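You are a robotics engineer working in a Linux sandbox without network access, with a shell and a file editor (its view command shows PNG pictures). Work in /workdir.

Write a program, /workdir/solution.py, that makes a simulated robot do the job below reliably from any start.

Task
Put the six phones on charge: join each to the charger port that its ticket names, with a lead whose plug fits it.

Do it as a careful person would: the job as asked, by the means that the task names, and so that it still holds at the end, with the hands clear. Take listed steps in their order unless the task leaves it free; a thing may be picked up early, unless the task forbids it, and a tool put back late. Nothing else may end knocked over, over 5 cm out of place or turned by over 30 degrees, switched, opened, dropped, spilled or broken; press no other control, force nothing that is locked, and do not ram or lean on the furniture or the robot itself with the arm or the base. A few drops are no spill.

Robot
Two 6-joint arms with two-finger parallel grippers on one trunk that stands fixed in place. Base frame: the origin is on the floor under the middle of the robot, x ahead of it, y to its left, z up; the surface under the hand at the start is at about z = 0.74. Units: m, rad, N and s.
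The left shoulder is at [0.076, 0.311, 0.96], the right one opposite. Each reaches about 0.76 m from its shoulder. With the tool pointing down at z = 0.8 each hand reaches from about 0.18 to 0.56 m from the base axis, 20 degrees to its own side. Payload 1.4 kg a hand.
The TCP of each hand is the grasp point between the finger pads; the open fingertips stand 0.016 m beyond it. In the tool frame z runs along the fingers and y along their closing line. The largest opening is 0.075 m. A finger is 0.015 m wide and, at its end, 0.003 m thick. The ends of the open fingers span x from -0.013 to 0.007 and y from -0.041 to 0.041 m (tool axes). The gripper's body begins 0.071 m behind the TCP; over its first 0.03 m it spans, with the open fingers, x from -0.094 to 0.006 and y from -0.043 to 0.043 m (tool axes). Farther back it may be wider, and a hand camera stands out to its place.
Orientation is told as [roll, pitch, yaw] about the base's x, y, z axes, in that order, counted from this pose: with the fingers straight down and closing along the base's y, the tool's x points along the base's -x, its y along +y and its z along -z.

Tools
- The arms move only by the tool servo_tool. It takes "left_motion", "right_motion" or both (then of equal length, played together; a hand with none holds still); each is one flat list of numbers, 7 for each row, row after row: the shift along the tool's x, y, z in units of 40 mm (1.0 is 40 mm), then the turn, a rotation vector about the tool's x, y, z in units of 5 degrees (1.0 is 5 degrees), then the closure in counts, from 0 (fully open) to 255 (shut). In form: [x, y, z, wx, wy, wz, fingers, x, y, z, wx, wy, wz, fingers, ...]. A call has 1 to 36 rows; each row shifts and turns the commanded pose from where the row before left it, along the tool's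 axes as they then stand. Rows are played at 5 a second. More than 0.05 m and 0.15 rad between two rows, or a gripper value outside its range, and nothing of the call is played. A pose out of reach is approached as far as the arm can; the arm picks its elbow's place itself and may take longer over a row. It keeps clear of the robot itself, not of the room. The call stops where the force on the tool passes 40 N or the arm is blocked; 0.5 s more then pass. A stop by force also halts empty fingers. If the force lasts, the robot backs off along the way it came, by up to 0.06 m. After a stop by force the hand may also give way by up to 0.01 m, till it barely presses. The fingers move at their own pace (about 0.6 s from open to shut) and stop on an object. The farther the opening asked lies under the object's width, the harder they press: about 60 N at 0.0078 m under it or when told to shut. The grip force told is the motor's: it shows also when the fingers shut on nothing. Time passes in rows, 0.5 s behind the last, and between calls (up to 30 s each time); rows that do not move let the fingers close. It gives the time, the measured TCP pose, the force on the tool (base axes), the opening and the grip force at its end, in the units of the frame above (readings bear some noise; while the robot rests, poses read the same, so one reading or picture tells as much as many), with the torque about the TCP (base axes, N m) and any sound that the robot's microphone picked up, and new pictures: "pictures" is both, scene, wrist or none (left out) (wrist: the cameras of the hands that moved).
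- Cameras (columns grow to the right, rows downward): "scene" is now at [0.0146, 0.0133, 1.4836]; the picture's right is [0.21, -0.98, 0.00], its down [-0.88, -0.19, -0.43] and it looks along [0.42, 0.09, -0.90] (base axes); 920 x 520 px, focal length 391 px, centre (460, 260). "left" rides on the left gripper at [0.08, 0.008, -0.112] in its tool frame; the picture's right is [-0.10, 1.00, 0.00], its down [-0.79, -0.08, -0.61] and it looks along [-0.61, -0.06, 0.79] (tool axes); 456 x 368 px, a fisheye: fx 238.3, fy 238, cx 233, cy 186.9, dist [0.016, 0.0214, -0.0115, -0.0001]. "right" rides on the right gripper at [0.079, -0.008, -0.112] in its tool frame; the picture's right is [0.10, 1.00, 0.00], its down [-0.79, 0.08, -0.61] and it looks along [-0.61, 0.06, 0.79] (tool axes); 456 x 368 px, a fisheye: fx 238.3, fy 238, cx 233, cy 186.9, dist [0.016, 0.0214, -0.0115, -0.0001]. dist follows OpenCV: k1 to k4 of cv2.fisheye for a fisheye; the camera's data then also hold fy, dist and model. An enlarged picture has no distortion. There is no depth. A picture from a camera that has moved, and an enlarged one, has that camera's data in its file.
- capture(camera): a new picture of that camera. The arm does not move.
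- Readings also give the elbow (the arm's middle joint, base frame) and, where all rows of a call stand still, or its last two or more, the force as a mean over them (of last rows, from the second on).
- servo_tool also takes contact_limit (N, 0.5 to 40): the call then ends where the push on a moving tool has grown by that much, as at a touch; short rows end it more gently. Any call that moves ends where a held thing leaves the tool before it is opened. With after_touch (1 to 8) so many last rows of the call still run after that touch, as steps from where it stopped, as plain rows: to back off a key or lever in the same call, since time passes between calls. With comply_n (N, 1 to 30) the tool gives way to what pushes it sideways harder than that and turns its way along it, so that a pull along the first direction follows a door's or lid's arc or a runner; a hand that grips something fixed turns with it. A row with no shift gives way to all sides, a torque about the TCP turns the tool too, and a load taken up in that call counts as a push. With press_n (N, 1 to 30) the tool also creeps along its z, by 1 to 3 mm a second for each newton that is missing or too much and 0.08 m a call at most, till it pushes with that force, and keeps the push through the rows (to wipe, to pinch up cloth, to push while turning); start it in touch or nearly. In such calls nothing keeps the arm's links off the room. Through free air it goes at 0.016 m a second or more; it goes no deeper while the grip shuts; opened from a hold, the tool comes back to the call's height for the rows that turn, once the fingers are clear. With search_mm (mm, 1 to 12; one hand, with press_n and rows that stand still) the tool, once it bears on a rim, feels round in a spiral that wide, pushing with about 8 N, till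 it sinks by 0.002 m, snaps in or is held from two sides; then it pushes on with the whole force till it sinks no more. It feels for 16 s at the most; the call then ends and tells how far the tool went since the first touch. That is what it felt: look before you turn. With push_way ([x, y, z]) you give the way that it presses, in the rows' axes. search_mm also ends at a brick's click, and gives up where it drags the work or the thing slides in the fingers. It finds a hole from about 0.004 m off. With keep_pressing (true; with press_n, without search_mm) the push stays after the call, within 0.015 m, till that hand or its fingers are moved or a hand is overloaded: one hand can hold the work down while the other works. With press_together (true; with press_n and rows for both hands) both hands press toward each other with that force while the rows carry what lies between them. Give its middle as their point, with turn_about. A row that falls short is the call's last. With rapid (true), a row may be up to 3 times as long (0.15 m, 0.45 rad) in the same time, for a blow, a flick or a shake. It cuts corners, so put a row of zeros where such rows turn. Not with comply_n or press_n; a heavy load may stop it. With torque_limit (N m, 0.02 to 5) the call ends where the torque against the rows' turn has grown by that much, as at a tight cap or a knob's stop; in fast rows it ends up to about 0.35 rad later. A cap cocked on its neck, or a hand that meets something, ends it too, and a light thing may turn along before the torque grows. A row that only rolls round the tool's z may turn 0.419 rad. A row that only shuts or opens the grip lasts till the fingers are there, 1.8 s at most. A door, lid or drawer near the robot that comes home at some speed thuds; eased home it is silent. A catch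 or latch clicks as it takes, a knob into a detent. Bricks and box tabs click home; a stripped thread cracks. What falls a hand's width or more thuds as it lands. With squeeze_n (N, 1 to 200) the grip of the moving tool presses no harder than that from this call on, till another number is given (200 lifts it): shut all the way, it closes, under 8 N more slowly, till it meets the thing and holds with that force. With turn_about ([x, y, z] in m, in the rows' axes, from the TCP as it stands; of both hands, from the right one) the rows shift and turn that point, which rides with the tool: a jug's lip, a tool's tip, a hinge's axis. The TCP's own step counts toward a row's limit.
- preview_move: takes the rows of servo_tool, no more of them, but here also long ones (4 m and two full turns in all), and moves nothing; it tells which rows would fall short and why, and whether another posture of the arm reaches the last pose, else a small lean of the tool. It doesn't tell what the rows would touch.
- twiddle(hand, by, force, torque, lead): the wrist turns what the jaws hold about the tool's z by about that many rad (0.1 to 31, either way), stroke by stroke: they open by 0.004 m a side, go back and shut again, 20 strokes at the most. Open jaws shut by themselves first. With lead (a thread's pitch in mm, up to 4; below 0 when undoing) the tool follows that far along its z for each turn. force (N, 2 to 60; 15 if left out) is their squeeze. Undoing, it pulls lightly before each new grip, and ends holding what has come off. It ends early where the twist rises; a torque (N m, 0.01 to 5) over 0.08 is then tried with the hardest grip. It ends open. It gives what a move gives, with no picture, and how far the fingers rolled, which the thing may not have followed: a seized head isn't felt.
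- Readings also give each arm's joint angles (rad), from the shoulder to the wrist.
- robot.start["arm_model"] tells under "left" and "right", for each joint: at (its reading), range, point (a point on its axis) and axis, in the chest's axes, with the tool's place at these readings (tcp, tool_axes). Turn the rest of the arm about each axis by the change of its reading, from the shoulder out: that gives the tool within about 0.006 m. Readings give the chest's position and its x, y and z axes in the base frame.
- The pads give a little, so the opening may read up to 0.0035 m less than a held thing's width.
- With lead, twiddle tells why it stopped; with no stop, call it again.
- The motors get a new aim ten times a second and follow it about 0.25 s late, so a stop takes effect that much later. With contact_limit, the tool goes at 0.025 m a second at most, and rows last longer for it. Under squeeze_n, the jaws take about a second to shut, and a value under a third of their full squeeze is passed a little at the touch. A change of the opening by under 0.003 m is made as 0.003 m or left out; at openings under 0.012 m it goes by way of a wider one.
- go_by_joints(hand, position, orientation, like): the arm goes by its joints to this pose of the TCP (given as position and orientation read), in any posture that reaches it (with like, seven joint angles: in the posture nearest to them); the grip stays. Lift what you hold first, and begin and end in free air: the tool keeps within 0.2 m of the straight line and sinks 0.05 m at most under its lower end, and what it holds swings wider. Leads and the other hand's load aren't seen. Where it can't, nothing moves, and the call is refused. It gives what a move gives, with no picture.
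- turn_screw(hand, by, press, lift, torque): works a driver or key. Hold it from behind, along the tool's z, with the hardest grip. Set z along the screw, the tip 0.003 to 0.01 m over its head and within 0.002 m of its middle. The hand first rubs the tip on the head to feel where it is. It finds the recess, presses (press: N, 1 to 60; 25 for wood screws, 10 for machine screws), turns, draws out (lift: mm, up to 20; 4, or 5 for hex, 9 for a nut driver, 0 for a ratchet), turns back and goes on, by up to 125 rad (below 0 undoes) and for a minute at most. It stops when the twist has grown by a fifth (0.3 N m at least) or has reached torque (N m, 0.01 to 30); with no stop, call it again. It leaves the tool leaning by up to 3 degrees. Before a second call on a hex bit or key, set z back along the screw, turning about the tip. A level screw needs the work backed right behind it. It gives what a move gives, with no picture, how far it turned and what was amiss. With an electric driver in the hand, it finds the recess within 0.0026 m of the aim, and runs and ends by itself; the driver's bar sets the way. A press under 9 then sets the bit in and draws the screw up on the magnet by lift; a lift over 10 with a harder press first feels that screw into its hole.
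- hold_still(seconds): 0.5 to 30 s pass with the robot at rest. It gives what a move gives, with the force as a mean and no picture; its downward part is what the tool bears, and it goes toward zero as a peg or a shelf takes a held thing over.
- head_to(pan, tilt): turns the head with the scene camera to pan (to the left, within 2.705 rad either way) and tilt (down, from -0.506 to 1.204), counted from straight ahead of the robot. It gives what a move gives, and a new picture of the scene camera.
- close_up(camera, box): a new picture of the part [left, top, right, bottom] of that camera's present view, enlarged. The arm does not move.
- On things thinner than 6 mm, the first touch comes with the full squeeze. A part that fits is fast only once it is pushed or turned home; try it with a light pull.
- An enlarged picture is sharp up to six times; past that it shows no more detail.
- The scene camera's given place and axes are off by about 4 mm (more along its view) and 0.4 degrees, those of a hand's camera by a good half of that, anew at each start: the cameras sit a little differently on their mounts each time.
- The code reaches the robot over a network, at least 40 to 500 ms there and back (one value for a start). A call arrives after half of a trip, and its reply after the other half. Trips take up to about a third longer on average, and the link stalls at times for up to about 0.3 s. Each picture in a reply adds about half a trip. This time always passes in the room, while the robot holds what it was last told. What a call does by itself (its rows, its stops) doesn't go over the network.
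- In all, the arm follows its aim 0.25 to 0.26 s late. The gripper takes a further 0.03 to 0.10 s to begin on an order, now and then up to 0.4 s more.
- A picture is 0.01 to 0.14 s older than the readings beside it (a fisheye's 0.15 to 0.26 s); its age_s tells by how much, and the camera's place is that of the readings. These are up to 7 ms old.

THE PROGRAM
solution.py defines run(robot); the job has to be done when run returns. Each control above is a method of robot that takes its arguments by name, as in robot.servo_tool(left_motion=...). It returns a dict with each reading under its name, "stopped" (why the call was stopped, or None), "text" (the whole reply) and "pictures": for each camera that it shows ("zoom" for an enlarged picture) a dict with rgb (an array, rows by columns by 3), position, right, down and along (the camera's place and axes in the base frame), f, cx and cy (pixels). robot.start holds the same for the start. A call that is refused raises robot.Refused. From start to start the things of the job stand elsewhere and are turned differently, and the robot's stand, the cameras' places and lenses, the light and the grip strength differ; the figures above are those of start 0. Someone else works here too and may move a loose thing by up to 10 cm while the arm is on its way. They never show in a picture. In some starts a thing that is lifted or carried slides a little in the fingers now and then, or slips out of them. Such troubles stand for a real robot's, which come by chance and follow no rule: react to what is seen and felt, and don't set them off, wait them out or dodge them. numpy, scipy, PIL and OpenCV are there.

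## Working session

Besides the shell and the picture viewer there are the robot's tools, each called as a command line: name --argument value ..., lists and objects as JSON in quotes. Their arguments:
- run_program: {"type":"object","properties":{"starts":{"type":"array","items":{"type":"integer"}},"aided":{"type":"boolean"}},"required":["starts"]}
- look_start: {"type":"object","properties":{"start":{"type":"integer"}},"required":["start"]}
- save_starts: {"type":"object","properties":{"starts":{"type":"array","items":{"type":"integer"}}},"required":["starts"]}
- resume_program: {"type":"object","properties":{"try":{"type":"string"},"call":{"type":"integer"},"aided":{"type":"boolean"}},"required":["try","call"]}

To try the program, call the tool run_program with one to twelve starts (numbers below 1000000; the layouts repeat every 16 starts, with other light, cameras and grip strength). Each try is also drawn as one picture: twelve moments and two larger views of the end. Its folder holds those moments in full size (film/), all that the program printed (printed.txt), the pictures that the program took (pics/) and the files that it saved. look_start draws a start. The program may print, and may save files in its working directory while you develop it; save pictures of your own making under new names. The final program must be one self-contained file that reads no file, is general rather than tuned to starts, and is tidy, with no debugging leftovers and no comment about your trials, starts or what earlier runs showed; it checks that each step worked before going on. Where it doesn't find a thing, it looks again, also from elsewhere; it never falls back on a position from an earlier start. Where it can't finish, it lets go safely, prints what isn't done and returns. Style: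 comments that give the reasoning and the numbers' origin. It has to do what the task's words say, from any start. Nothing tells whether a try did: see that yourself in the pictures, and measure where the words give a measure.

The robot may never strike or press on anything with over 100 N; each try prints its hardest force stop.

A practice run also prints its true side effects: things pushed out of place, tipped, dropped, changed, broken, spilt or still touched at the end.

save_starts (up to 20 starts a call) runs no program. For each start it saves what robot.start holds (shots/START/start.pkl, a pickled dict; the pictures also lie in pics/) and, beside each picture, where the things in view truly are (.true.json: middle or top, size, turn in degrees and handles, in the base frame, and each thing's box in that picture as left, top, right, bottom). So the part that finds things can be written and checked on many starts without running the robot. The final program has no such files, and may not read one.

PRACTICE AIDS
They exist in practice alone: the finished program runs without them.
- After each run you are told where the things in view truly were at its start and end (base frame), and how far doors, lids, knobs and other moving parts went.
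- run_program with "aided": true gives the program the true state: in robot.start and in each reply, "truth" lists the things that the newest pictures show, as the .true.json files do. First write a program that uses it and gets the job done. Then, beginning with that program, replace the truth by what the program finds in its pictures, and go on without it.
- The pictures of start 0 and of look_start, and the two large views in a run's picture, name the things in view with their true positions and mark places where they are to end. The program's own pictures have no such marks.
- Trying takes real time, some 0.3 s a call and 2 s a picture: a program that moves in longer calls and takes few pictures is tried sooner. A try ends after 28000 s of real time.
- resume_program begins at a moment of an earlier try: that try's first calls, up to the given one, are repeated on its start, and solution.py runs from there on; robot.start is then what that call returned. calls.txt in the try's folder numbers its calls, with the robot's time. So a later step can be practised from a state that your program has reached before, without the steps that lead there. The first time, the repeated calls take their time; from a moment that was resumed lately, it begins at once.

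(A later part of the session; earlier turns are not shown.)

```bash
cd /workdir && cat src/h_job.py
```

```text
# ---------------------------------------------------------------- the job

MAT_SPOTS = [(-125, 215, 0), (-125, -215, 0), (-310, 200, 0), (-310, -200, 0)]  # four enlarged pictures show the mat
TRIES = 20   # for each port
LEG = 235.0  # a lead between two ports forms a V with legs of this length, from 40 mm before each port
LOOP = 60.0  # and they are shorter by this much where its ends have changed sides, which throws a loop


def leg(port, bend_y, length):
    """Points about 1 mm apart along a cord that hangs from a port and runs to a bend on the mat."""
    out, aside = port.place - 40 * X, bend_y - port.place[1]
    bend = out + (-np.sqrt(max(length ** 2 - aside ** 2, 0)), aside, 0)
    return np.vstack([np.linspace(port.place, out, 40), np.linspace(out, bend, int(length))])


def cover(points, plug):
    """How much cords, given by a point for each mm, are in the way at a plug: 1 for one that
    lies across it, and more for one that lies along it, as the fingers cannot get past that."""
    x, y, _ = (carry(inverse(plug.footing()), points)).T
    return np.exp(-((x - 4) / 40) ** 2 - (y / 25) ** 2).sum() / 44


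def trailed(chain, shifts):
    """Where a limp chain of points comes to lie when its first one is moved, for each of the shifts."""
    chains, lengths = np.tile(chain, (len(shifts), 1, 1)), np.linalg.norm(np.diff(chain, axis=0), axis=1)
    for _ in range(10):
        chains[:, 0] += shifts / 10
        for k, length in enumerate(lengths):
            link = chains[:, k + 1] - chains[:, k]
            chains[:, k + 1] = chains[:, k] + link * length / (np.linalg.norm(link, axis=1, keepdims=True) + 1e-9)
    return chains


class Job:
    def __init__(self, robot):
        self.mishaps = Setback, robot.Refused
        self.head = Head(robot)
        self.hands = [Hand(robot, side) for side in ("left", "right")]
        self.table = None
        self.leads = {}         # colour: the two ports that it is to join
        self.looped = {}        # colour: whether its ends have to change sides for that
        self.tries = Counter()  # by port
        self.reasons = {}       # port: what last went wrong with it
        self.letdowns = []      # places at which a plug or a cord could not be taken
        self.snapped = {}       # port: the colour of the plug that was heard to go home in it
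        self.suspects = []      # ports whose plugs may have come loose
        self.nudges = Counter()  # by port: how often its plug was pushed home again
        self.busy = None        # the hand that is not parked

    def look(self):
        self.table = Table([self.head.zoom(spot, 460) for spot in MAT_SPOTS], self.head.station)
        SHOW('image', 'plan', flatten(self.table.views, lattice(np.arange(-330.0, 60), np.arange(-460.0, 460), 5))[::-1, ::-1])

    def share_out(self):
        """Give each phone a lead that fits it, so that the leads have the least way to go."""
        self.look()
        cost, sides = np.zeros((2, len(COLOURS), len(self.head.jobs)))
        for i, colour in enumerate(COLOURS):
            found = {kind: self.table.sightings(colour, kind) for kind in SHAPES}
            DBG(colour, {kind: [round(float(plug.quality), 2) for plug in found[kind]] for kind in found})
            for j, (phone, port) in enumerate(self.head.jobs):
                for wide, plug in product(found["wide"][:1], found[phone.kind]):
                    if np.linalg.norm(plug.middle - wide.middle) > 15:
                        way = (plug.middle[1] - phone.place[1]) ** 2 + (wide.middle[1] - port.place[1]) ** 2
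                        if way / 3000 ** 2 - plug.quality < cost[i, j]:
                            cost[i, j] = way / 3000 ** 2 - plug.quality
                            sides[i, j] = (plug.middle - wide.middle)[1] * (phone.place - port.place)[1]
        leads, jobs = linear_sum_assignment(cost)
        self.leads = {list(COLOURS)[i]: self.head.jobs[j] for i, j in zip(leads, jobs)}
        self.looped = {list(COLOURS)[i]: sides[i, j] < 0 for i, j in zip(leads, jobs)}
        DBG({colour: job[0].name for colour, job in self.leads.items()})
        return cost[leads, jobs].max() < -0.8

    def check_ports(self):
        """Note which plugs are still in their ports. A plug pops as its catch lets go, so that each
        pop which no empty port accounts for makes suspects of those that aren't seen to be straight and home."""
        pops = sum(hand.heard.pop("pop", 0) for hand in self.hands)
        doubts = {}
        for port, colour in self.snapped.items():
            plug = self.table.at_port(port, colour)
            DBG('at', port.name, plug, '%.2f x %.1f a %.1f' % (plug.quality, plug.pose[0, 3], heading(plug.pose) / DEG))
            if self.table.gapes(port):
                if port.colour: DBG('NOTE lost', port.name, plug)
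                port.colour, pops = None, pops - bool(port.colour)
            elif plug.quality > 0.6:
                if not port.colour: DBG('NOTE back', port.name, plug)
                port.colour = colour
                # A plug that is home is seen to within half a millimetre and 3 degrees. One
                # that a springy cord keeps askew is not pushed home over and over.
                doubts[port] = max(-plug.pose[0, 3], abs(heading(plug.pose)) / (7 * DEG))
                if doubts[port] > 1 + 0.5 * self.nudges[port]:
                    self.suspects.append(port)
            else:  # another cord may cover it, and a black plug hardly shows before a dark cradle
                doubts[port] = 0.6
        if pops > 0:
            self.suspects = sorted((port for port in doubts if doubts[port] > 0.5), key=doubts.get)
        self.suspects = [port for port in dict.fromkeys(self.suspects) if port.colour and self.tries[port] < TRIES]

    @contextmanager
    def noting(self, place):
        """Remember where the fingers got nothing, so that the next try is made in another way."""
        try:
            yield
        except Setback:
            self.letdowns.append(place)
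            raise

    def letdowns_at(self, place):
        return sum(np.linalg.norm(place - other) < 12 for other in self.letdowns)

    def loose_plugs(self, table):
        """For each empty port the best sighting of its plug."""
        plugs = {}
        for colour, ports in self.leads.items():
            taken = []
            for port in sorted(ports, key=lambda port: port.kind != "wide"):  # a wide plug passes for any other
                seen = [plug for plug in ([] if port.colour else table.sightings(colour, port.kind))
                        if all(np.linalg.norm(plug.middle - other.middle) > 15 for other in taken)]
                for plug in seen:
                    plug.quality -= 0.12 * self.letdowns_at(plug.middle)
                if seen:
                    plugs[port] = max(seen, key=lambda plug: plug.quality)
                    taken.append(plugs[port])
        return plugs

    def look_again(self, plug, port):
        """Look for a port's plug with the hands' cameras, which see past other cords and in another light."""
        seen = [plug] if plug else []
        for hand in sorted(self.hands, key=lambda hand: -hand.sign * port.place[1]):
            if all(plug.quality < 1 for plug in seen):
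                self.busy = hand
                plugs = self.loose_plugs(Table(hand.overlook(), self.head.station))
                DBG('NOTE again', hand.side, *[(p.middle.round()[:2], round(heading(p.pose) / DEG), round(float(p.quality), 2)) for p in seen + [plugs[port]] * (port in plugs)] if port in plugs else [])
                seen += [plugs[port]] if port in plugs else []
        if not seen:
            self.tries[port] += 5  # looking changes nothing on the mat
            raise Setback("its plug was not found")
        return max(seen, key=lambda plug: plug.quality)

    def course(self, colour, loose, plugs):
        """Where a lead will lie when all but its loose ends are in. With one end in, the cord
        runs straight back from the port, as far as the other plug lets its bend come along."""
        ends = self.leads[colour]
        if all((port in loose) == (port in plugs) for port in ends):
            return self.table.cords[colour]
        if loose:
            (free,), (fast,) = loose, set(ends) - loose
            y = plugs[free].middle[1]
            return leg(fast, y + np.clip(fast.place[1] - y, -150, 150), LEG)
        middle = np.mean([port.place[1] for port in ends])
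        return np.vstack([leg(port, middle, LEG - LOOP * self.looped[colour]) for port in ends])

    def next_port(self, plugs):
        """The first step of the order in which the plugs are least hemmed in when their turn comes."""
        solids = {port: self.head.station.plug_in(port) for port in plugs}
        above = {port: {other for other in plugs if other is not port
                        and clearance(plug.grasp(), plug.shape.width + SPARE, solids[other]) < 3}
                 for port, plug in plugs.items()}
        on_top = {port: self.table.lying_on(plug) for port, plug in plugs.items()}
        near = {port: ramp(plug.middle[0], -100, -30) for port, plug in plugs.items()}

        @cache
        def effect(colour, loose, port):
            """How much a lead with these ends loose covers a port's plug, and what else speaks against taking it."""
            plug, points = plugs[port], self.course(colour, loose, plugs)
            if colour != plug.colour:  # leads that lie on its cord get dragged along; half done ones get plaited
                dragged = ramp(on_top[port][colour], 0, 3) * sum(0.5 + near[end] for end in loose)
                return cover(points, plug), dragged + 0.1 * (len(loose) == 1) * (1 + sum(near[end] for end in loose))
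            if points is self.table.cords[colour]:
                return 0, 0
            return cover(points, plug), 0.5 * near[port]  # the second plug creeps forward

        def trouble(port, todo):
            """Plugs near the station count most, as there is least room, and none at all under another plug."""
            covered, other = np.sum([effect(colour, todo & set(ends), port) for colour, ends in self.leads.items()], 0)
            return covered * (1 + covered) / 2 * (1 + near[port]) + other + 10 * bool(above[port] - todo)

        @cache
        def least(todo):
            return min((trouble(port, todo) + least(todo - {port}) for port in todo), default=0)

        todo = frozenset(plugs)
        turn = min(self.tries[port] // 6 for port in plugs)  # after six tries the others go first
        DBG('plan %.1f' % least(todo))
        return min((port for port in plugs if self.tries[port] // 6 == turn),
                   key=lambda port: trouble(port, todo) + least(todo - {port}) + 0.01 * trouble(port, todo))

    def approach(self, plug, clutter, askew):
        """Where the fingers can land clear of everything, how far they then have to slide the plug back
        to shed the cords that lie across its nose, and the room that they have."""
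        opening, solids = plug.shape.width + SPARE, self.head.station.obstacles()
        # Close to the station they take it farther back, at a flatter angle, and more squarely to the face.
        for back, flatter, squarer in ((0, 0, 0), (2, 5, 0), (4, 10, 0), (5, 10, 12)):
            skew = np.clip(-heading(plug.pose) / DEG, -max(squarer, askew), max(squarer, askew))
            plug.hold = rigid(-back * X) @ turned(Z, skew * DEG) @ turned(Y, (askew / 3 - flatter) * DEG)
            if clearance(plug.grasp(), opening - 4, solids) > 1:
                break
        options = []
        for landing in range(-42, 22, 3):
            tool = plug.grasp(landing)
            firm = min(clearance(pose, opening - 4, solids) for pose in (tool, plug.grasp()))
            room = min(clearance(tool, opening, clutter), 7) if firm > 1 else firm - 10
            options.append((room - abs(landing) / 15, landing, room))
        _, landing, room = max(options)
        nose = GRIP_AT * plug.shape.length + plug.shape.tip + 8
        x, y, _ = carry(inverse(plug.footing()), clutter).T
        across = x[(x > landing) & (x < nose) & (np.abs(y) < plug.shape.width / 2 + 3)]
        return landing, nose - across.min(initial=nose), room

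    def tow(self, plug, cord, clutter, dangle):
        """Draw a plug that is hemmed in back by its cord, to where there is room for the fingers. They take
        the nearest free stretch of the cord and go a way that stays clear of the others."""
        solids = self.head.station.obstacles()
        clutter = clutter[np.linalg.norm(clutter - plug.middle, axis=1) < 320]

        def room(place, opening):
            firm = clearance(grasp_pose(place), opening, solids)
            return min(clearance(grasp_pose(place), opening, clutter), 5) if firm > 2 else -np.inf

        def outcome(tail, front):
            """What the plug's new place is worth: the fingers should have room,
            and the plug should face the station and stay well ahead of the robot's body."""
            yaw = np.arctan2(*(front - tail)[1::-1])
            place = rigid(front + GRIP_AT * (tail - front)) @ turned(Z, yaw)
            free = np.mean([room(place @ rigid(aside * Y), plug.shape.width + SPARE) for aside in (-6, 0, 6)])
            return 1.5 * max(free, -8) - max(abs(yaw) / DEG - 45, 0) / 5 - max(-170 - place[0, 3], 0) / 3

        body, options = carry(plug.footing(), np.outer((GRIP_AT - 1, GRIP_AT), plug.shape.length * X)), []
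        for count, facing in product(range(2, len(cord)), (0, np.pi)):
            start = cord[count] @ turned(Z, facing)
            taking = room(start, CORD + SPARE) - 3 * self.letdowns_at(start[:3, 3])
            if taking < -1.5 or not any(hand.can_grasp(grasp_pose(start)) for hand in self.hands):
                continue
            # Next to the plug the cord is too stiff to be drawn sideways.
            pulls = [pull for pull in product(range(-125, 126, 25), (45, 80)) if abs(pull[0]) <= 10 + 10 * count]
            shifts = np.array([-length * (cord[count] @ turned(Z, angle * DEG))[:3, 0] for angle, length in pulls])
            chains = trailed(np.vstack([[place[:3, 3] for place in cord[count:1:-3]], body]), shifts)
            for (angle, length), shift, chain in zip(pulls, shifts, chains):
                way = [rigid(shift * part) @ start for part in (0, 0.3, 0.6, 1)]
                passing = np.mean([room(place, CORD + SPARE) for place in way[1:]])
                overruns = any(np.linalg.norm(place[:3, 3] - plug.middle) < 20 for place in way[1:])
                effort = count / 3 + abs(angle) / 25 + length / 30 + facing + 20 * overruns
                options.append((2 * taking + passing + outcome(*chain[-2:]) - effort, way, shift))
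        for worth, way, shift in sorted(options, key=lambda option: -option[0])[:150]:
            for hand in sorted(self.hands, key=lambda hand: -hand.sign * way[0][1, 3]):
                if worth > -np.inf and all(hand.can_grasp(grasp_pose(place)) for place in way):
                    DBG('NOTE tow', hand.side, way[0][:3, 3].round()[:2], shift.round()[:2], round(worth), 'DANGLE' * dangle)
                    self.busy = hand
                    with self.noting(way[0][:3, 3]):
                        hand.tow(way[0], shift, dangle)
                    return True
        return False

    def choose_grasp(self, plug, port, clutter):
        """A wrist cannot roll all the way round. So a plug that points away is taken askew, for the pads to turn it
        into line, or else from its nose. Returns the plug as it is to be taken, the approach and the hands that can."""
        options = []
        for cost, way, askew in ((0, plug, 0), (1, plug, 15), (2, plug, 28), (6, plug.about_face(), 0)):
            taken = copy(way)
            landing, slide, room = self.approach(taken, clutter, askew)
            hands = [hand for hand in self.hands
                     if all(hand.can_grasp(taken.grasp(ahead)) for ahead in (landing, 0, -slide))]
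            cost += 3 * (not any(hand.can_serve(port) for hand in hands)) + 10 * (not hands)
            options.append((cost, taken, (landing, slide, room), hands))
            if cost == 0:
                break
        return min(options, key=lambda option: option[0])[1:]

    def connect(self, plug, port):
        """Plug in a plug, or else bring it into a better place for the next try."""
        if not plug or plug.quality < 1 and port in self.reasons:
            plug = self.look_again(plug, port)
        cord = self.table.cord_behind(plug)
        clutter = self.table.clutter(plug, cord)
        taken, (landing, slide, room), hands = self.choose_grasp(plug, port, clutter)
        from_nose = taken.pose[:3, 0] @ plug.pose[:3, 0] < 0
        DBG('MOVE', plug, plug.middle.round()[:2], round(heading(plug.pose) / DEG), port.name, [hand.side[0] for hand in hands], 'q%.2f' % plug.quality, 'land %d slide %.0f room %.0f' % (landing, slide, room), 'REVERSED' * bool(from_nose), 'HOLD%d/%d' % (-taken.hold[0, 3], heading(taken.hold) / DEG) if np.any(taken.hold != np.eye(4)) else '')
        # A plug that is hemmed in is towed on two tries out of three, one that points away on one.
        barred, tries = not hands or room < -8, self.tries[port]
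        hemmed_in = room < -0.5 or self.letdowns_at(plug.middle)
        averted = from_nose or abs(heading(plug.pose)) > 80 * DEG and not any(hand.can_serve(port) for hand in hands)
        stuck = tries > 6 and tries % 3 == 1  # whatever keeps going wrong, the lead is then laid anew
        if barred or stuck or (tries % 3 if hemmed_in else averted and tries % 3 == 0):
            if self.tow(plug, cord, clutter, dangle=stuck):
                return
        with self.noting(plug.middle):
            if barred:
                raise Setback(f"neither the {plug} nor its cord can be reached")
            side = plug.middle[1] + port.place[1]
            self.busy = max(hands, key=lambda hand: (hand.can_serve(port), hand.sign * side))
            self.busy.pick(taken, landing, slide, wary=tries < 15)
        if from_nose:
            headings = np.copysign(np.arange(140, 90, -10), heading(taken.pose))  # turned as far as the wrist goes
            self.busy.put_down(self.table.clear_spots(plug.colour, plug.middle[1]), headings, run_up=-60)
        elif not self.busy.can_serve(port) or plug.kind == "pin" and taken.hold[0, 3] < -3:
            # It is laid out for the other hand, or for a better hold: a slim plug held by its tail tips under the push.
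            DBG('NOTE handed over')
            self.busy.put_down(self.table.clear_spots(plug.colour, port.place[1]))
        else:
            self.busy.insert(port)
            self.snapped[port] = port.colour

    def reseat(self, plug, port):
        self.busy = max(self.hands, key=lambda hand: (hand.can_serve(port), hand.sign * port.place[1]))
        DBG('MOVE', plug, 'reseat', port.name, [self.busy.side])
        self.nudges[port] += 1
        if self.busy.reseat(plug, port):
            self.suspects.clear()

    def attempt(self, step, plug, port):
        """Run one step, and leave the hand empty and parked whatever comes of it."""
        self.tries[port] += 1
        self.busy = None
        try:
            step(plug, port)
        except self.mishaps as setback:
            DBG('SETBACK', setback)
            self.reasons[port] = setback
            if self.busy and self.busy.plug and not port.colour:
                with suppress(*self.mishaps):
                    self.busy.put_down(self.table.clear_spots(self.busy.plug.colour, port.place[1]))
        if self.busy:
            self.busy.withdraw()

    def prepare(self):
        for hand in self.hands:
            hand.park()
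        if not any(self.head.survey() and self.share_out() for _ in range(3)):
            raise Setback("the charger, six phones and their leads were not all found")
        for hand in self.hands:
            try:
                hand.calibrate(self.head)
            finally:
                hand.withdraw()

    def work(self):
        while True:
            self.look()
            self.check_ports()
            if self.suspects:
                port = self.suspects.pop()
                self.attempt(self.reseat, self.table.at_port(port, port.colour), port)
                continue
            empty = [port for ports in self.leads.values() for port in ports
                     if not port.colour and self.tries[port] < TRIES]
            if not empty:
                return
            plugs = {port: plug for port, plug in self.loose_plugs(self.table).items() if port in empty}
            port = self.next_port(plugs) if plugs else empty[0]
            self.attempt(self.connect, plugs.get(port), port)


def run(robot):
    job = Job(robot)
    try:
        job.prepare()
        job.work()
    except job.mishaps as setback:
        print("Not done:", setback)
    for phone, port in job.head.jobs:
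        reasons = [str(job.reasons.get(end, "no plug went in")) for end in (phone, port) if not end.colour]
        if reasons:
            print(f"Not done: {phone.name} is not joined to {port.name} ({'; '.join(reasons)}).")
    DBG('DONE', len(job.head.station.filled()))
```

```bash
cd /workdir && cat src/g_hand.py
```

```text
# ---------------------------------------------------------------- handling a plug

CLEAR = 110.0    # height of the TCP on its way across the table
CARRY = 70.0     # and with a plug, so as to lift little of the lead
SPARE = 14.0     # the fingers come down open by this much more than what they are to take
CORD = 4.0       # a cord's thickness
LOOK = 13.0      # at this height the fingertips are just over the plugs on the mat
PLOUGH = 5.0     # at this height the fingertips pass over a cord on the mat, where lower down they would drag it
RUB = 3.5        # N, the push under which the tip is rubbed over a port
JAB = 7.0        # N more after each stroke, so that a tip which has caught goes in before it is rubbed out again
HOME = 21.0      # N, the push that seats every kind of plug; from about 26 N the arm counts as blocked
# The pads fix a plug sideways. The mat gives its height and pitch at the grasp, but it may slide later.
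AT_GRASP = spread((4, 0.3, 1.2), (3, 3, 1.5))
AFTER_CARRYING = spread((3, 0.3, 2.5), (3, 5, 1.5))


def swung(pose, point, turn):
    """A pose turned about a point."""
    return rigid(point) @ turn @ rigid(-point) @ pose


def raised(pose, height):
    return rigid(Z * (height - pose[2, 3])) @ pose


class Hand(Arm):
    """An arm at work: picks a plug off the mat, keeps track of how it sits, and plugs it in."""

    def __init__(self, robot, side):
        super().__init__(robot, side)
        self.station = None
        self.eye = None      # where the head camera is
        self.mat = None      # the mat's colour in this hand's camera
        self.plug = None     # what the fingers hold, its pose in the camera's frame
        self.grasped = None  # that pose as it was at the grasp
        self.leaning = 1     # the side to which a plug was last leant over

    def calibrate(self, head):
        """Look at the station from all round, so that the filter learns the arm's errors. The first look takes
        in a phone, as the charger's row of ports fits just as well when it is shifted by one."""
        def sees_station(place, yaw, aim, width=240):
            self.move(hand_pose(mirror * place, self.sign * yaw * DEG, TILT))
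            return self.locate(self.look(mirror * (10, aim, 35), width), self.station, least_share=0.8)

        def sees_fingertips(place):
            if not sees_station(place, 0, 0):
                return False
            view = self.look(carry(self.pose, (0, 0, 10)), 110)
            self.locate(view, self.station)
            return self.find_fingertips(view)

        self.station, self.foot, self.eye = head.station, head.correction, head.overview.pose[:3, 3]
        mirror = np.array([1, self.sign, 1])
        for y in (125, 200, 90, 260):
            self.forget()
            self.move(hand_pose(mirror * (-150, 200, 130), 0, TILT), hold=0)
            if (sees_station((-120, y, 80), 0, y, 300)
                    and any(sees_fingertips(place) for place in ((-50, 0, 56), (-44, 17, 54), (-52, 34, 60)))
                    and sees_station((-60, 250, 60), 0, 250)
                    and sees_station((-140, 200, 60), -35, 60)
                    and sees_station((-130, 60, 60), 35, 170)):
                break
        else:
            raise Setback(f"the {self.side} hand's camera does not find the station")
        # The mat is what is grey under the hand; leads cover a good part of it.
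        view = self.look(mirror * (10, 170, 35), 240)
        level = self.pose @ rigid(turn=FINGERS_DOWN) @ turned(Y, TILT)
        under = carry(level, lattice(np.arange(80), np.arange(-60, 60), 0))
        colours = flatten([view], under * (1, 1, 0)).reshape(-1, 3)
        colours = colours[colours.any(1)]
        tint = np.abs(colours @ OPPONENTS) / colours.mean(1)
        self.mat = np.median(colours[tint <= max(0.2, np.percentile(tint, 20))], axis=0)
        DBG('mat', self.mat)

    def overlook(self):
        """Pictures of this hand's side of the mat, from a place at which the fingers hide none of it."""
        self.move(hand_pose((-170, 170 * self.sign, 230), 0, 0))
        self.locate(self.look((10, 170 * self.sign, 35), 500), self.station)
        views = [self.look((x, y * self.sign, 0), 300) for x, y in product((-80, -220), (-60, 130, 320))]
        self.park()
        return views

    def can_grasp(self, tool):
        """Low over the table the robot's own body is in the way; the limits are those that preview_move tells."""
        camera, fingers = carry(inverse(self.foot) @ tool, [self.mount[:3, 3], FINGERTIP])[:, 0]
        return camera > 205 and fingers > 255 and all(self.reaches(raised(tool, height)) for height in (15, CARRY))

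    def can_serve(self, port):
        return self.reaches(grasp_pose(rigid(port.place + (-18, 0, -4))))

    def hover(self, goal, opening, height):
        """Come from the side to a height above a pose, and take the bearings there."""
        self.park()
        self.closure = 255 * (1 - opening / FULL_OPENING)
        self.move(raised(goal, CLEAR), raised(goal, height))
        ahead = carry(goal, FINGERTIP) * (1, 1, 0) + (50, 0, 30)
        self.locate(self.look(ahead, 260), self.station)

    def find(self, plug, error, maybe_propped=False):
        """Correct a plug's pose, which may be off by some mm, with the hand's camera. The head camera
        takes it to lie flat, but other cords may prop up all of it, or its tail, along that line of sight."""
        view = self.look(plug.middle, 70)
        sight = (self.eye - plug.middle) @ plug.pose[:3, :3] / (self.eye - plug.middle)[2]
        ways = block_diag([sight], [np.cross(sight, X) / plug.shape.length, X * DEG])

        def fit(*propped):  # mm of the whole, mm more of the tail, degrees of roll
            doubt = spread((error, error, 1.2), (3, 3, 5)) + any(propped) * ways.T @ np.diag([2, 3, 10]) ** 2 @ ways
            pose, _, share = fit_plug(view, self.mat, plug.colour, plug.kind, plug.pose @ motion(propped @ ways), doubt,
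                                      (2 * error, 1.3 * error, 0.7 * error, 1, 0.6), self.fingers())
            return share - 0.12 * any(propped), pose

        fits = [fit(0, 0, 0)]
        if maybe_propped and fits[0][0] < 0.7:
            fits += [fit(whole, tail, roll) for whole, tail, roll in product((0, 4, 9), (-4, 0, 6, 12), (0, -20, 20))
                     if whole + tail >= 0]
            if max(share for share, _ in fits) < 0.55 and plug.kind != "pin":  # it may have rolled on its side
                fits += [fit(whole, tail, roll) for whole, tail, roll in product((3, 8), (0, 6), (-50, 50, 90))]
        share, pose = max(fits, key=lambda pair: pair[0])
        DBG('see', plug, 'share %.2f' % share, as_six(inverse(plug.pose) @ pose) / np.r_[1, 1, 1, [DEG] * 3], 'first %.2f' % fits[0][0])
        SHOW('seen', view, pose, plug)
        if share < 0.35:
            raise Setback(f"the {plug} is not where it was seen")
        plug.pose = pose

    def land(self, goal):
        """Bring the fingertips down. Where they are to be on the mat, touching it gets their height right."""
        if carry(goal, FINGERTIP)[2] > 1:
            DBG('NOTE propped', carry(goal, FINGERTIP)[2].round(1))
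            self.move(goal, speed=8)
        else:
            self.move(rigid(-2 * Z) @ goal, speed=8, hold=0)
            self.press(rigid(-2 * Z) @ goal, FINGERTIP, [-2 * Z], hold=2)
        DBG('down', as_six(inverse(goal) @ self.pose) / np.r_[1, 1, 1, [DEG] * 3], 'z', carry(self.pose, FINGERTIP)[2])

    def pick(self, plug, landing, slide, wary):
        """Take a plug off the mat. To get past other cords the fingers may land so far ahead of their
        place and plough to it, and then slide the plug back by so much before they lift it."""
        self.hover(plug.grasp(landing), plug.shape.width + SPARE, 52)
        self.find(plug, 3, maybe_propped=True)
        self.move(rigid(LOOK * Z) @ plug.grasp(landing))
        self.find(plug, 1.5)
        self.move(rigid(LOOK * Z) @ plug.grasp(landing))
        if landing:
            self.move(rigid(PLOUGH * Z) @ plug.grasp(landing), rigid(PLOUGH * Z) @ plug.grasp(), speed=8)
            self.find(plug, 3)
        self.land(plug.grasp())
        self.close_on(plug)
        self.lift(slide, wary)

    def reseat(self, plug, port):
        """Take a plug that may have come loose in its port, and push it home again. It is not
        pulled out first, as that would drag the phone along. Returns whether it snapped in."""
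        skew = heading(plug.pose) if plug.quality > 0.6 else 0
        plug.pose = rigid(port.place + X * min(plug.pose[0, 3], 0)) @ turned(Z, skew)
        goal = plug.grasp()
        self.hover(goal, plug.shape.width + 9, CARRY)  # the neighbours leave no more room
        self.move(rigid(12 * Z) @ goal)
        self.locate(self.look(port.place, 230), self.station)
        self.move(rigid(12 * Z) @ goal, goal, speed=5)
        self.close_on(plug)
        snapped = self.drive_home(port, (0, 3))
        self.let_go()
        return snapped

    def close_on(self, plug):
        shape = plug.shape
        self.grip(0)
        DBG('grip', self.opening)
        # A plug that has rolled on its side is taken all the same: laid down elsewhere, it rolls back.
        if not shape.height - 3 < self.opening < shape.width + 0.5:
            raise Setback(f"the fingers closed on something else than the {plug}")
        # The pads centre the plug and turn it into line with them; the fingertips are level with its underside.
        hand = self.pose
        spot = carry(hand, carry(inverse(hand), plug.middle) * (1, 0, 1))
        on_mat = plug.footing()[2, 3] == 0
        spot[2] = carry(hand, FINGERTIP)[2] + shape.height / 2 + on_mat * abs(plug.pitch) * shape.length / 2
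        yaw = np.arctan2(-hand[0, 1], hand[1, 1])
        lying = rigid(spot) @ turned(Z, yaw) @ turned(Y, plug.pitch) @ rigid(-shape.middle)
        self.plug = Plug(plug.colour, plug.kind, inverse(self.camera(self.errors)) @ lying)
        self.grasped = self.plug.pose

    def on_its_side(self):
        return self.opening < self.plug.shape.width - 2.6  # the pads give by about a millimetre

    def check_for_cord(self, view, *stretches):
        """Give up if another lead shows on each of these stretches of the held plug's top (shares of its length)."""
        shape, areas = self.plug.shape, []
        half = shape.width / 2 - 0.7  # short of the bevel
        for stretch in stretches:
            top = corners(-shape.length * np.array(stretch), (-half, half), [shape.height / 2])
            areas.append(strange_area(view, self.mat, self.plug.colour, carry(self.held(), top), self.fingers()))
        DBG('strange', np.round(areas))
        if min(areas) > 5.5 and not self.on_its_side():  # a cord makes up 7 square mm or more, shade up to 4
            raise Setback(f"a cord is caught on the {self.plug}")

    def lift(self, slide, wary):
        """Slide the plug back by so much and lift it. A cord that lies along it between the fingers, or stays
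        on its nose, would be pulled out of its port; a wary hand then puts the plug back."""
        start, rear, front = self.pose, (0.72, 0.4), (0.4, 0)
        slid = rigid(PLOUGH * Z - slide * np.cross(start[:3, 1], Z)) @ start
        try:
            view = self.measure(AT_GRASP)
            self.grasped = self.plug.pose
            if wary:
                self.check_for_cord(view, rear, front)
            self.move(slid, rigid(12 * Z) @ slid, speed=12)
            if wary:
                self.check_for_cord(self.measure(AFTER_CARRYING), front)
            self.move(raised(slid, CARRY), speed=20, hold=2)
        except Setback:
            self.move(rigid(PLOUGH * Z) @ start, start, speed=10, hold=0)
            self.let_go()
            raise

    def tow(self, footing, shift, dangle):
        """Take a cord at a place and draw it along the mat, so that its plug trails after it.
        The plug may first be left to dangle, which lets a twisted cord unwind."""
        goal = grasp_pose(footing)
        self.hover(goal, CORD + SPARE, 52)
        self.move(rigid(LOOK * Z) @ goal)
        self.land(goal)
        self.grip(CORD - 2)
        DBG('NOTE tow grip', self.opening, self.squeeze)
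        try:
            if not 1 < self.squeeze < 11:  # one cord is held with 4 to 9 N
                raise Setback("the fingers did not close on one cord")
            pose = rigid(LOOK * Z) @ self.pose  # lower down the fingers would sweep other cords along
            self.move(raised(pose, CLEAR) if dangle else pose, rigid(shift) @ pose, speed=10)
        finally:
            self.grip(CORD + SPARE)

    def held(self):
        """The held plug's pose in the station frame."""
        return self.camera(self.errors) @ self.plug.pose

    def holding_at(self, pose):
        """The tool pose that puts the held plug at a pose."""
        return pose @ inverse(self.held()) @ self.pose

    def measure(self, doubt):
        """Find how the plug sits in the fingers, and return the picture. A knock may have tipped it or the cord's
        twist rolled it. A pin plug is round to the touch and may sit at any roll, which doesn't matter."""
        plug, shape = self.plug, self.plug.shape
        view = self.look(carry(self.held(), shape.middle), 45)
        guess = view.pose @ self.grasped

        def fit(roll, pitch):
            start = guess @ swung(turned(X, roll * DEG), -GRIP_AT * shape.length * X, turned(Y, pitch * DEG))
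            wider = doubt + spread(0, (8 * bool(roll), 0, 0))
            pose, _, share = fit_plug(view, self.mat, plug.colour, plug.kind, start, wider,
                                      (4, 2.5, 1.5, 0.8, 0.5, 0.5), self.fingers(0.1), shaded=True)
            return share - 0.1 * bool(pitch or roll and plug.kind != "pin"), pose

        rolls = (0, -22, 22, 45) if plug.kind == "pin" else (0, -12, 12, -24, 24)
        fits = [fit(roll, 0) for roll in rolls[:4 if plug.kind == "pin" else 1]]
        if max(share for share, _ in fits) < 0.75:
            fits += [fit(roll, pitch) for roll, pitch in product(rolls, (0, -10, 10, 20))]
        plug.quality, pose = max(fits, key=lambda pair: pair[0])
        DBG('in hand share %.2f' % plug.quality, as_six(inverse(guess) @ pose) / np.r_[1, 1, 1, [DEG] * 3], 'first %.2f' % fits[0][0])
        SHOW('held', view, pose, plug)
        if plug.kind == "pin":
            pose = pose @ turned(X, -as_six(inverse(guess) @ pose)[3])
        plug.pose = inverse(view.pose) @ pose
        return view

    def tip(self, port):
        """Where the held plug's tip is, counted from a port's mouth."""
        return carry(self.held(), self.plug.shape.tip * X) - port.place

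    def sight(self, port, width):
        """Take the bearings at a port, from what shows past the held plug. Returns whether the station is in place."""
        shape = self.plug.shape
        view = self.look(port.place if width > 100 else carry(self.held(), (-5, 0, 3)), width)
        both = np.array([-1, 1])
        body = corners((-shape.length - 15, 1), both * (shape.width / 2 + 1), both * (shape.height / 2 + 0.3))
        return self.locate(view, self.station, [carry(self.held(), solid) for solid in (body, shape.metal)], least=7)

    def at_port(self, port, x, y=0.0, z=0.0):
        """The tool pose that holds the plug straight with its tip so far from a port's mouth."""
        return self.holding_at(rigid(port.place + (x - self.plug.shape.tip, y, z)))

    def lean(self, goal, forces, towards=None):
        """Press with the held plug's tip."""
        point = carry(inverse(self.pose) @ self.held(), self.plug.shape.tip * X)
        return self.press(goal, point, forces, towards)

    def scrub(self, port, half_width, top):
        """Rub the tip up the face in a zigzag under a light push, till it is read at a height. It is
        tapered, so that it drops into the mouth where it passes within a millimetre, and then stays there."""
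        forward, sideways, upwards, high = RUB, {1: 0.8, -1: -0.8}, 0.0, 0
        for count, z in enumerate(np.arange(-2.6, top + 3, 0.6)):
            side = (-1) ** count
            y, force = side * half_width, np.array([forward, sideways[side], upwards])
            forces = force + np.outer((0, 0, 0.5, 1, 1, 0.5, 0), JAB * X)
            if not self.lean(self.at_port(port, 0.5, y, z), forces, self.at_port(port, 0.5, y, z + 1.5)):
                return
            tip = self.tip(port)
            DBG('scrub %.1f %.1f' % (y, z), tip, force)
            # The forces make up for the tip's friction and for what the joints' lag is off by.
            sideways[side] = np.clip(sideways[side] + 0.15 * (y - tip[1]), -2.5, 2.5)
            upwards = np.clip(upwards + 0.15 * (z - tip[2]), -2.5, 2.5)
            forward = min(forward + 0.8 * (tip[0] < -1), 2 * RUB)
            high += tip[2] > top and z > top - 1
            if tip[0] > 4.5 or high == 2:
                return

    def push(self, port, depth, force, rock=0):
        """Push along a port, or pull, and ease off again, all in one call: a pause under load counts as blocked.
        Meanwhile the plug may be rocked about the mouth by some degrees, which frees a tip that is wedged."""
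        phases = np.pad(np.arange(16 if rock else 1) * np.pi / 4, (7, 3))
        shares = np.r_[np.linspace(1 / 6, 1, 7), np.ones(len(phases) - 10), 0.7, 0.35, 0.05]
        turns = rock * DEG * (np.outer(-np.sin(phases), Y) + np.outer(np.sin(phases / 2) / 2, Z))
        goals = [swung(self.at_port(port, depth), port.place, motion(np.r_[0, 0, 0, turn])) for turn in turns]
        self.lean(goals, np.outer(force * shares, X))
        DBG('pushed', force, rock, self.tip(port))

    def drive_home(self, port, rocks):
        """Push till the port's catch snaps, which is the proof that the plug is fast, or till it
        shows that the tip is not in the mouth. Returns whether it snapped."""
        self.heard["snap"] = 0
        for count, rock in enumerate(rocks):
            if np.abs(self.tip(port)[1:]).max() > 8:  # it has slid off; a tip in the mouth is read within 6.5 mm
                break
            self.push(port, self.plug.shape.tip - 2, HOME + count, rock)
            if self.heard["snap"] or self.tip(port)[0] < 3.5:
                break
        DBG('RESULT', self.plug, 'rock', rock, self.tip(port), bool(self.heard["snap"]))
        return bool(self.heard["snap"])

    def back_out(self, port):
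        """Draw the tip straight out: rising with it still in would lift a phone out of its cradle."""
        for pull in (3, 6, 10, 15):
            if self.tip(port)[0] > 3.5:
                self.push(port, -2, -pull, 3)
        self.move(self.at_port(port, -15, 0, -1), speed=8)

    def present(self, port):
        """Hold the plug up short of its port, and check that it sits so that the hand can take it home."""
        shape = self.plug.shape
        y = self.sign * max(self.sign * port.place[1], -30)  # the far ports are at the end of the arm's reach
        self.move(hand_pose((-105, y, CARRY), 0, 15 * DEG))
        self.jump(self.command)
        if self.on_its_side():
            raise Setback(f"the {self.plug} is on its side or has slipped")
        self.measure(AFTER_CARRYING)
        home = self.at_port(port, shape.tip)
        top = CHARGER_TOP if port in self.station.charger else PHONE_TOP
        face = lattice(0, np.arange(-20, 21) + port.place[1], top)
        DBG('room', clearance(home, self.opening, face), 'tilt', np.arcsin(home[0, 2]) / DEG, 'roll', np.arcsin(home[2, 1]) / DEG)
        # Tilted by more than 48 degrees, the hand has its camera down among the cords.
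        if not (self.plug.quality > 0.3 and 15 * DEG < np.arcsin(home[0, 2]) < 48 * DEG
                and self.reaches(home, 0.3) and clearance(home, self.opening, face) > 0):
            raise Setback(f"the {self.plug} sits badly in the fingers")

    def insert(self, port):
        """Plug in what the fingers hold. The arm bends under the push, so that a tip in the mouth is read
        a little above it; each further attempt rubs a wider band, and up to another height."""
        usual = {"wide": 0.5, "small": 0.7, "pin": 1.5}[port.kind]
        for attempt, top in enumerate(usual + np.array([0, 1.3, -0.5])):
            self.present(port)
            self.move(self.at_port(port, -35, 0, 15), self.at_port(port, -12, 0, 0))
            self.sight(port, 230)
            self.move(self.at_port(port, -4, 1.5 * self.sign, -2.5), speed=6)
            seen = self.sight(port, 70)
            DBG('before', self.tip(port))
            self.move(self.at_port(port, -1, 0, -3), hold=0)
            self.scrub(port, 2.5 + 0.4 * attempt, top)
            if self.drive_home(port, (0, 3, 5, 7)):
                port.colour = self.plug.colour
                self.let_go()
                return
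            self.back_out(port)
            if not seen and port in self.station.phones:  # a phone that rides on its cradle's posts is shoved back in
                DBG('NOTE shove')
                self.move(self.at_port(port, -20, 8, 7), speed=8)
                self.lean(self.at_port(port, 0, 8, 7), np.outer((1, 2, 3, 4, 5, 5, 3, 0), X))
                self.move(self.at_port(port, -20, 8, 7), speed=8)
        raise Setback(f"the {self.plug} does not go into {port.name}")

    def put_down(self, spots, headings=(0, -40, 40), run_up=0):
        """Lay the held plug on the mat, at the first spot and with the first heading that are within reach.
        A run-up along that heading makes its cord trail straight, so that it doesn't swing the plug round again.
        A plug that is on its side is leant over till it falls flat, to the left and the right by turns."""
        self.leaning *= -1
        lean = self.on_its_side() * self.leaning
        back = rigid(-25 * X * (self.held()[0, 3] > -25)) @ self.pose  # it may stick in a port
        way = [back, raised(back, 18)] * bool(self.held()[2, 3] > 12)
        for spot, angle in product(spots, headings) if way else ():
            footing = rigid(spot + (2 + 3 * abs(lean)) * Z) @ turned(Z, angle * DEG)
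            goal = grasp_pose(footing @ turned(X, 30 * DEG * lean))
            behind = rigid(-run_up * footing[:3, 0]) @ goal
            if self.can_grasp(goal) and self.can_grasp(behind):
                way = [back, raised(back, CARRY), raised(behind, CARRY), raised(behind, 35), raised(goal, 35), goal]
                break
        try:
            if way:
                self.move(*way, speed=20)
        except Setback:  # the lead is snagged and doesn't reach that far
            self.move(raised(self.pose, 18), hold=0)
        self.let_go()

    def let_go(self):
        """Open no wider than needed, as the cradles' posts stand close by, and rise off the plug."""
        self.plug = None
        self.press(self.pose, FINGERTIP, [0 * X])
        self.grip(self.opening + 6)
        self.move(rigid((-5, 0, 30)) @ self.pose, speed=10, hold=0)

    def withdraw(self):
        """Get clear with empty fingers, from wherever the hand is."""
        self.plug = None
        if self.closure == 255:
            self.grip(self.opening + 6)
        self.play([rigid(Z * max(0, CLEAR - self.pose[2, 3]) - 10 * X) @ self.command], hold=0)
        self.grip(40)  # wide enough to drop a cord that clings
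        self.park()
```

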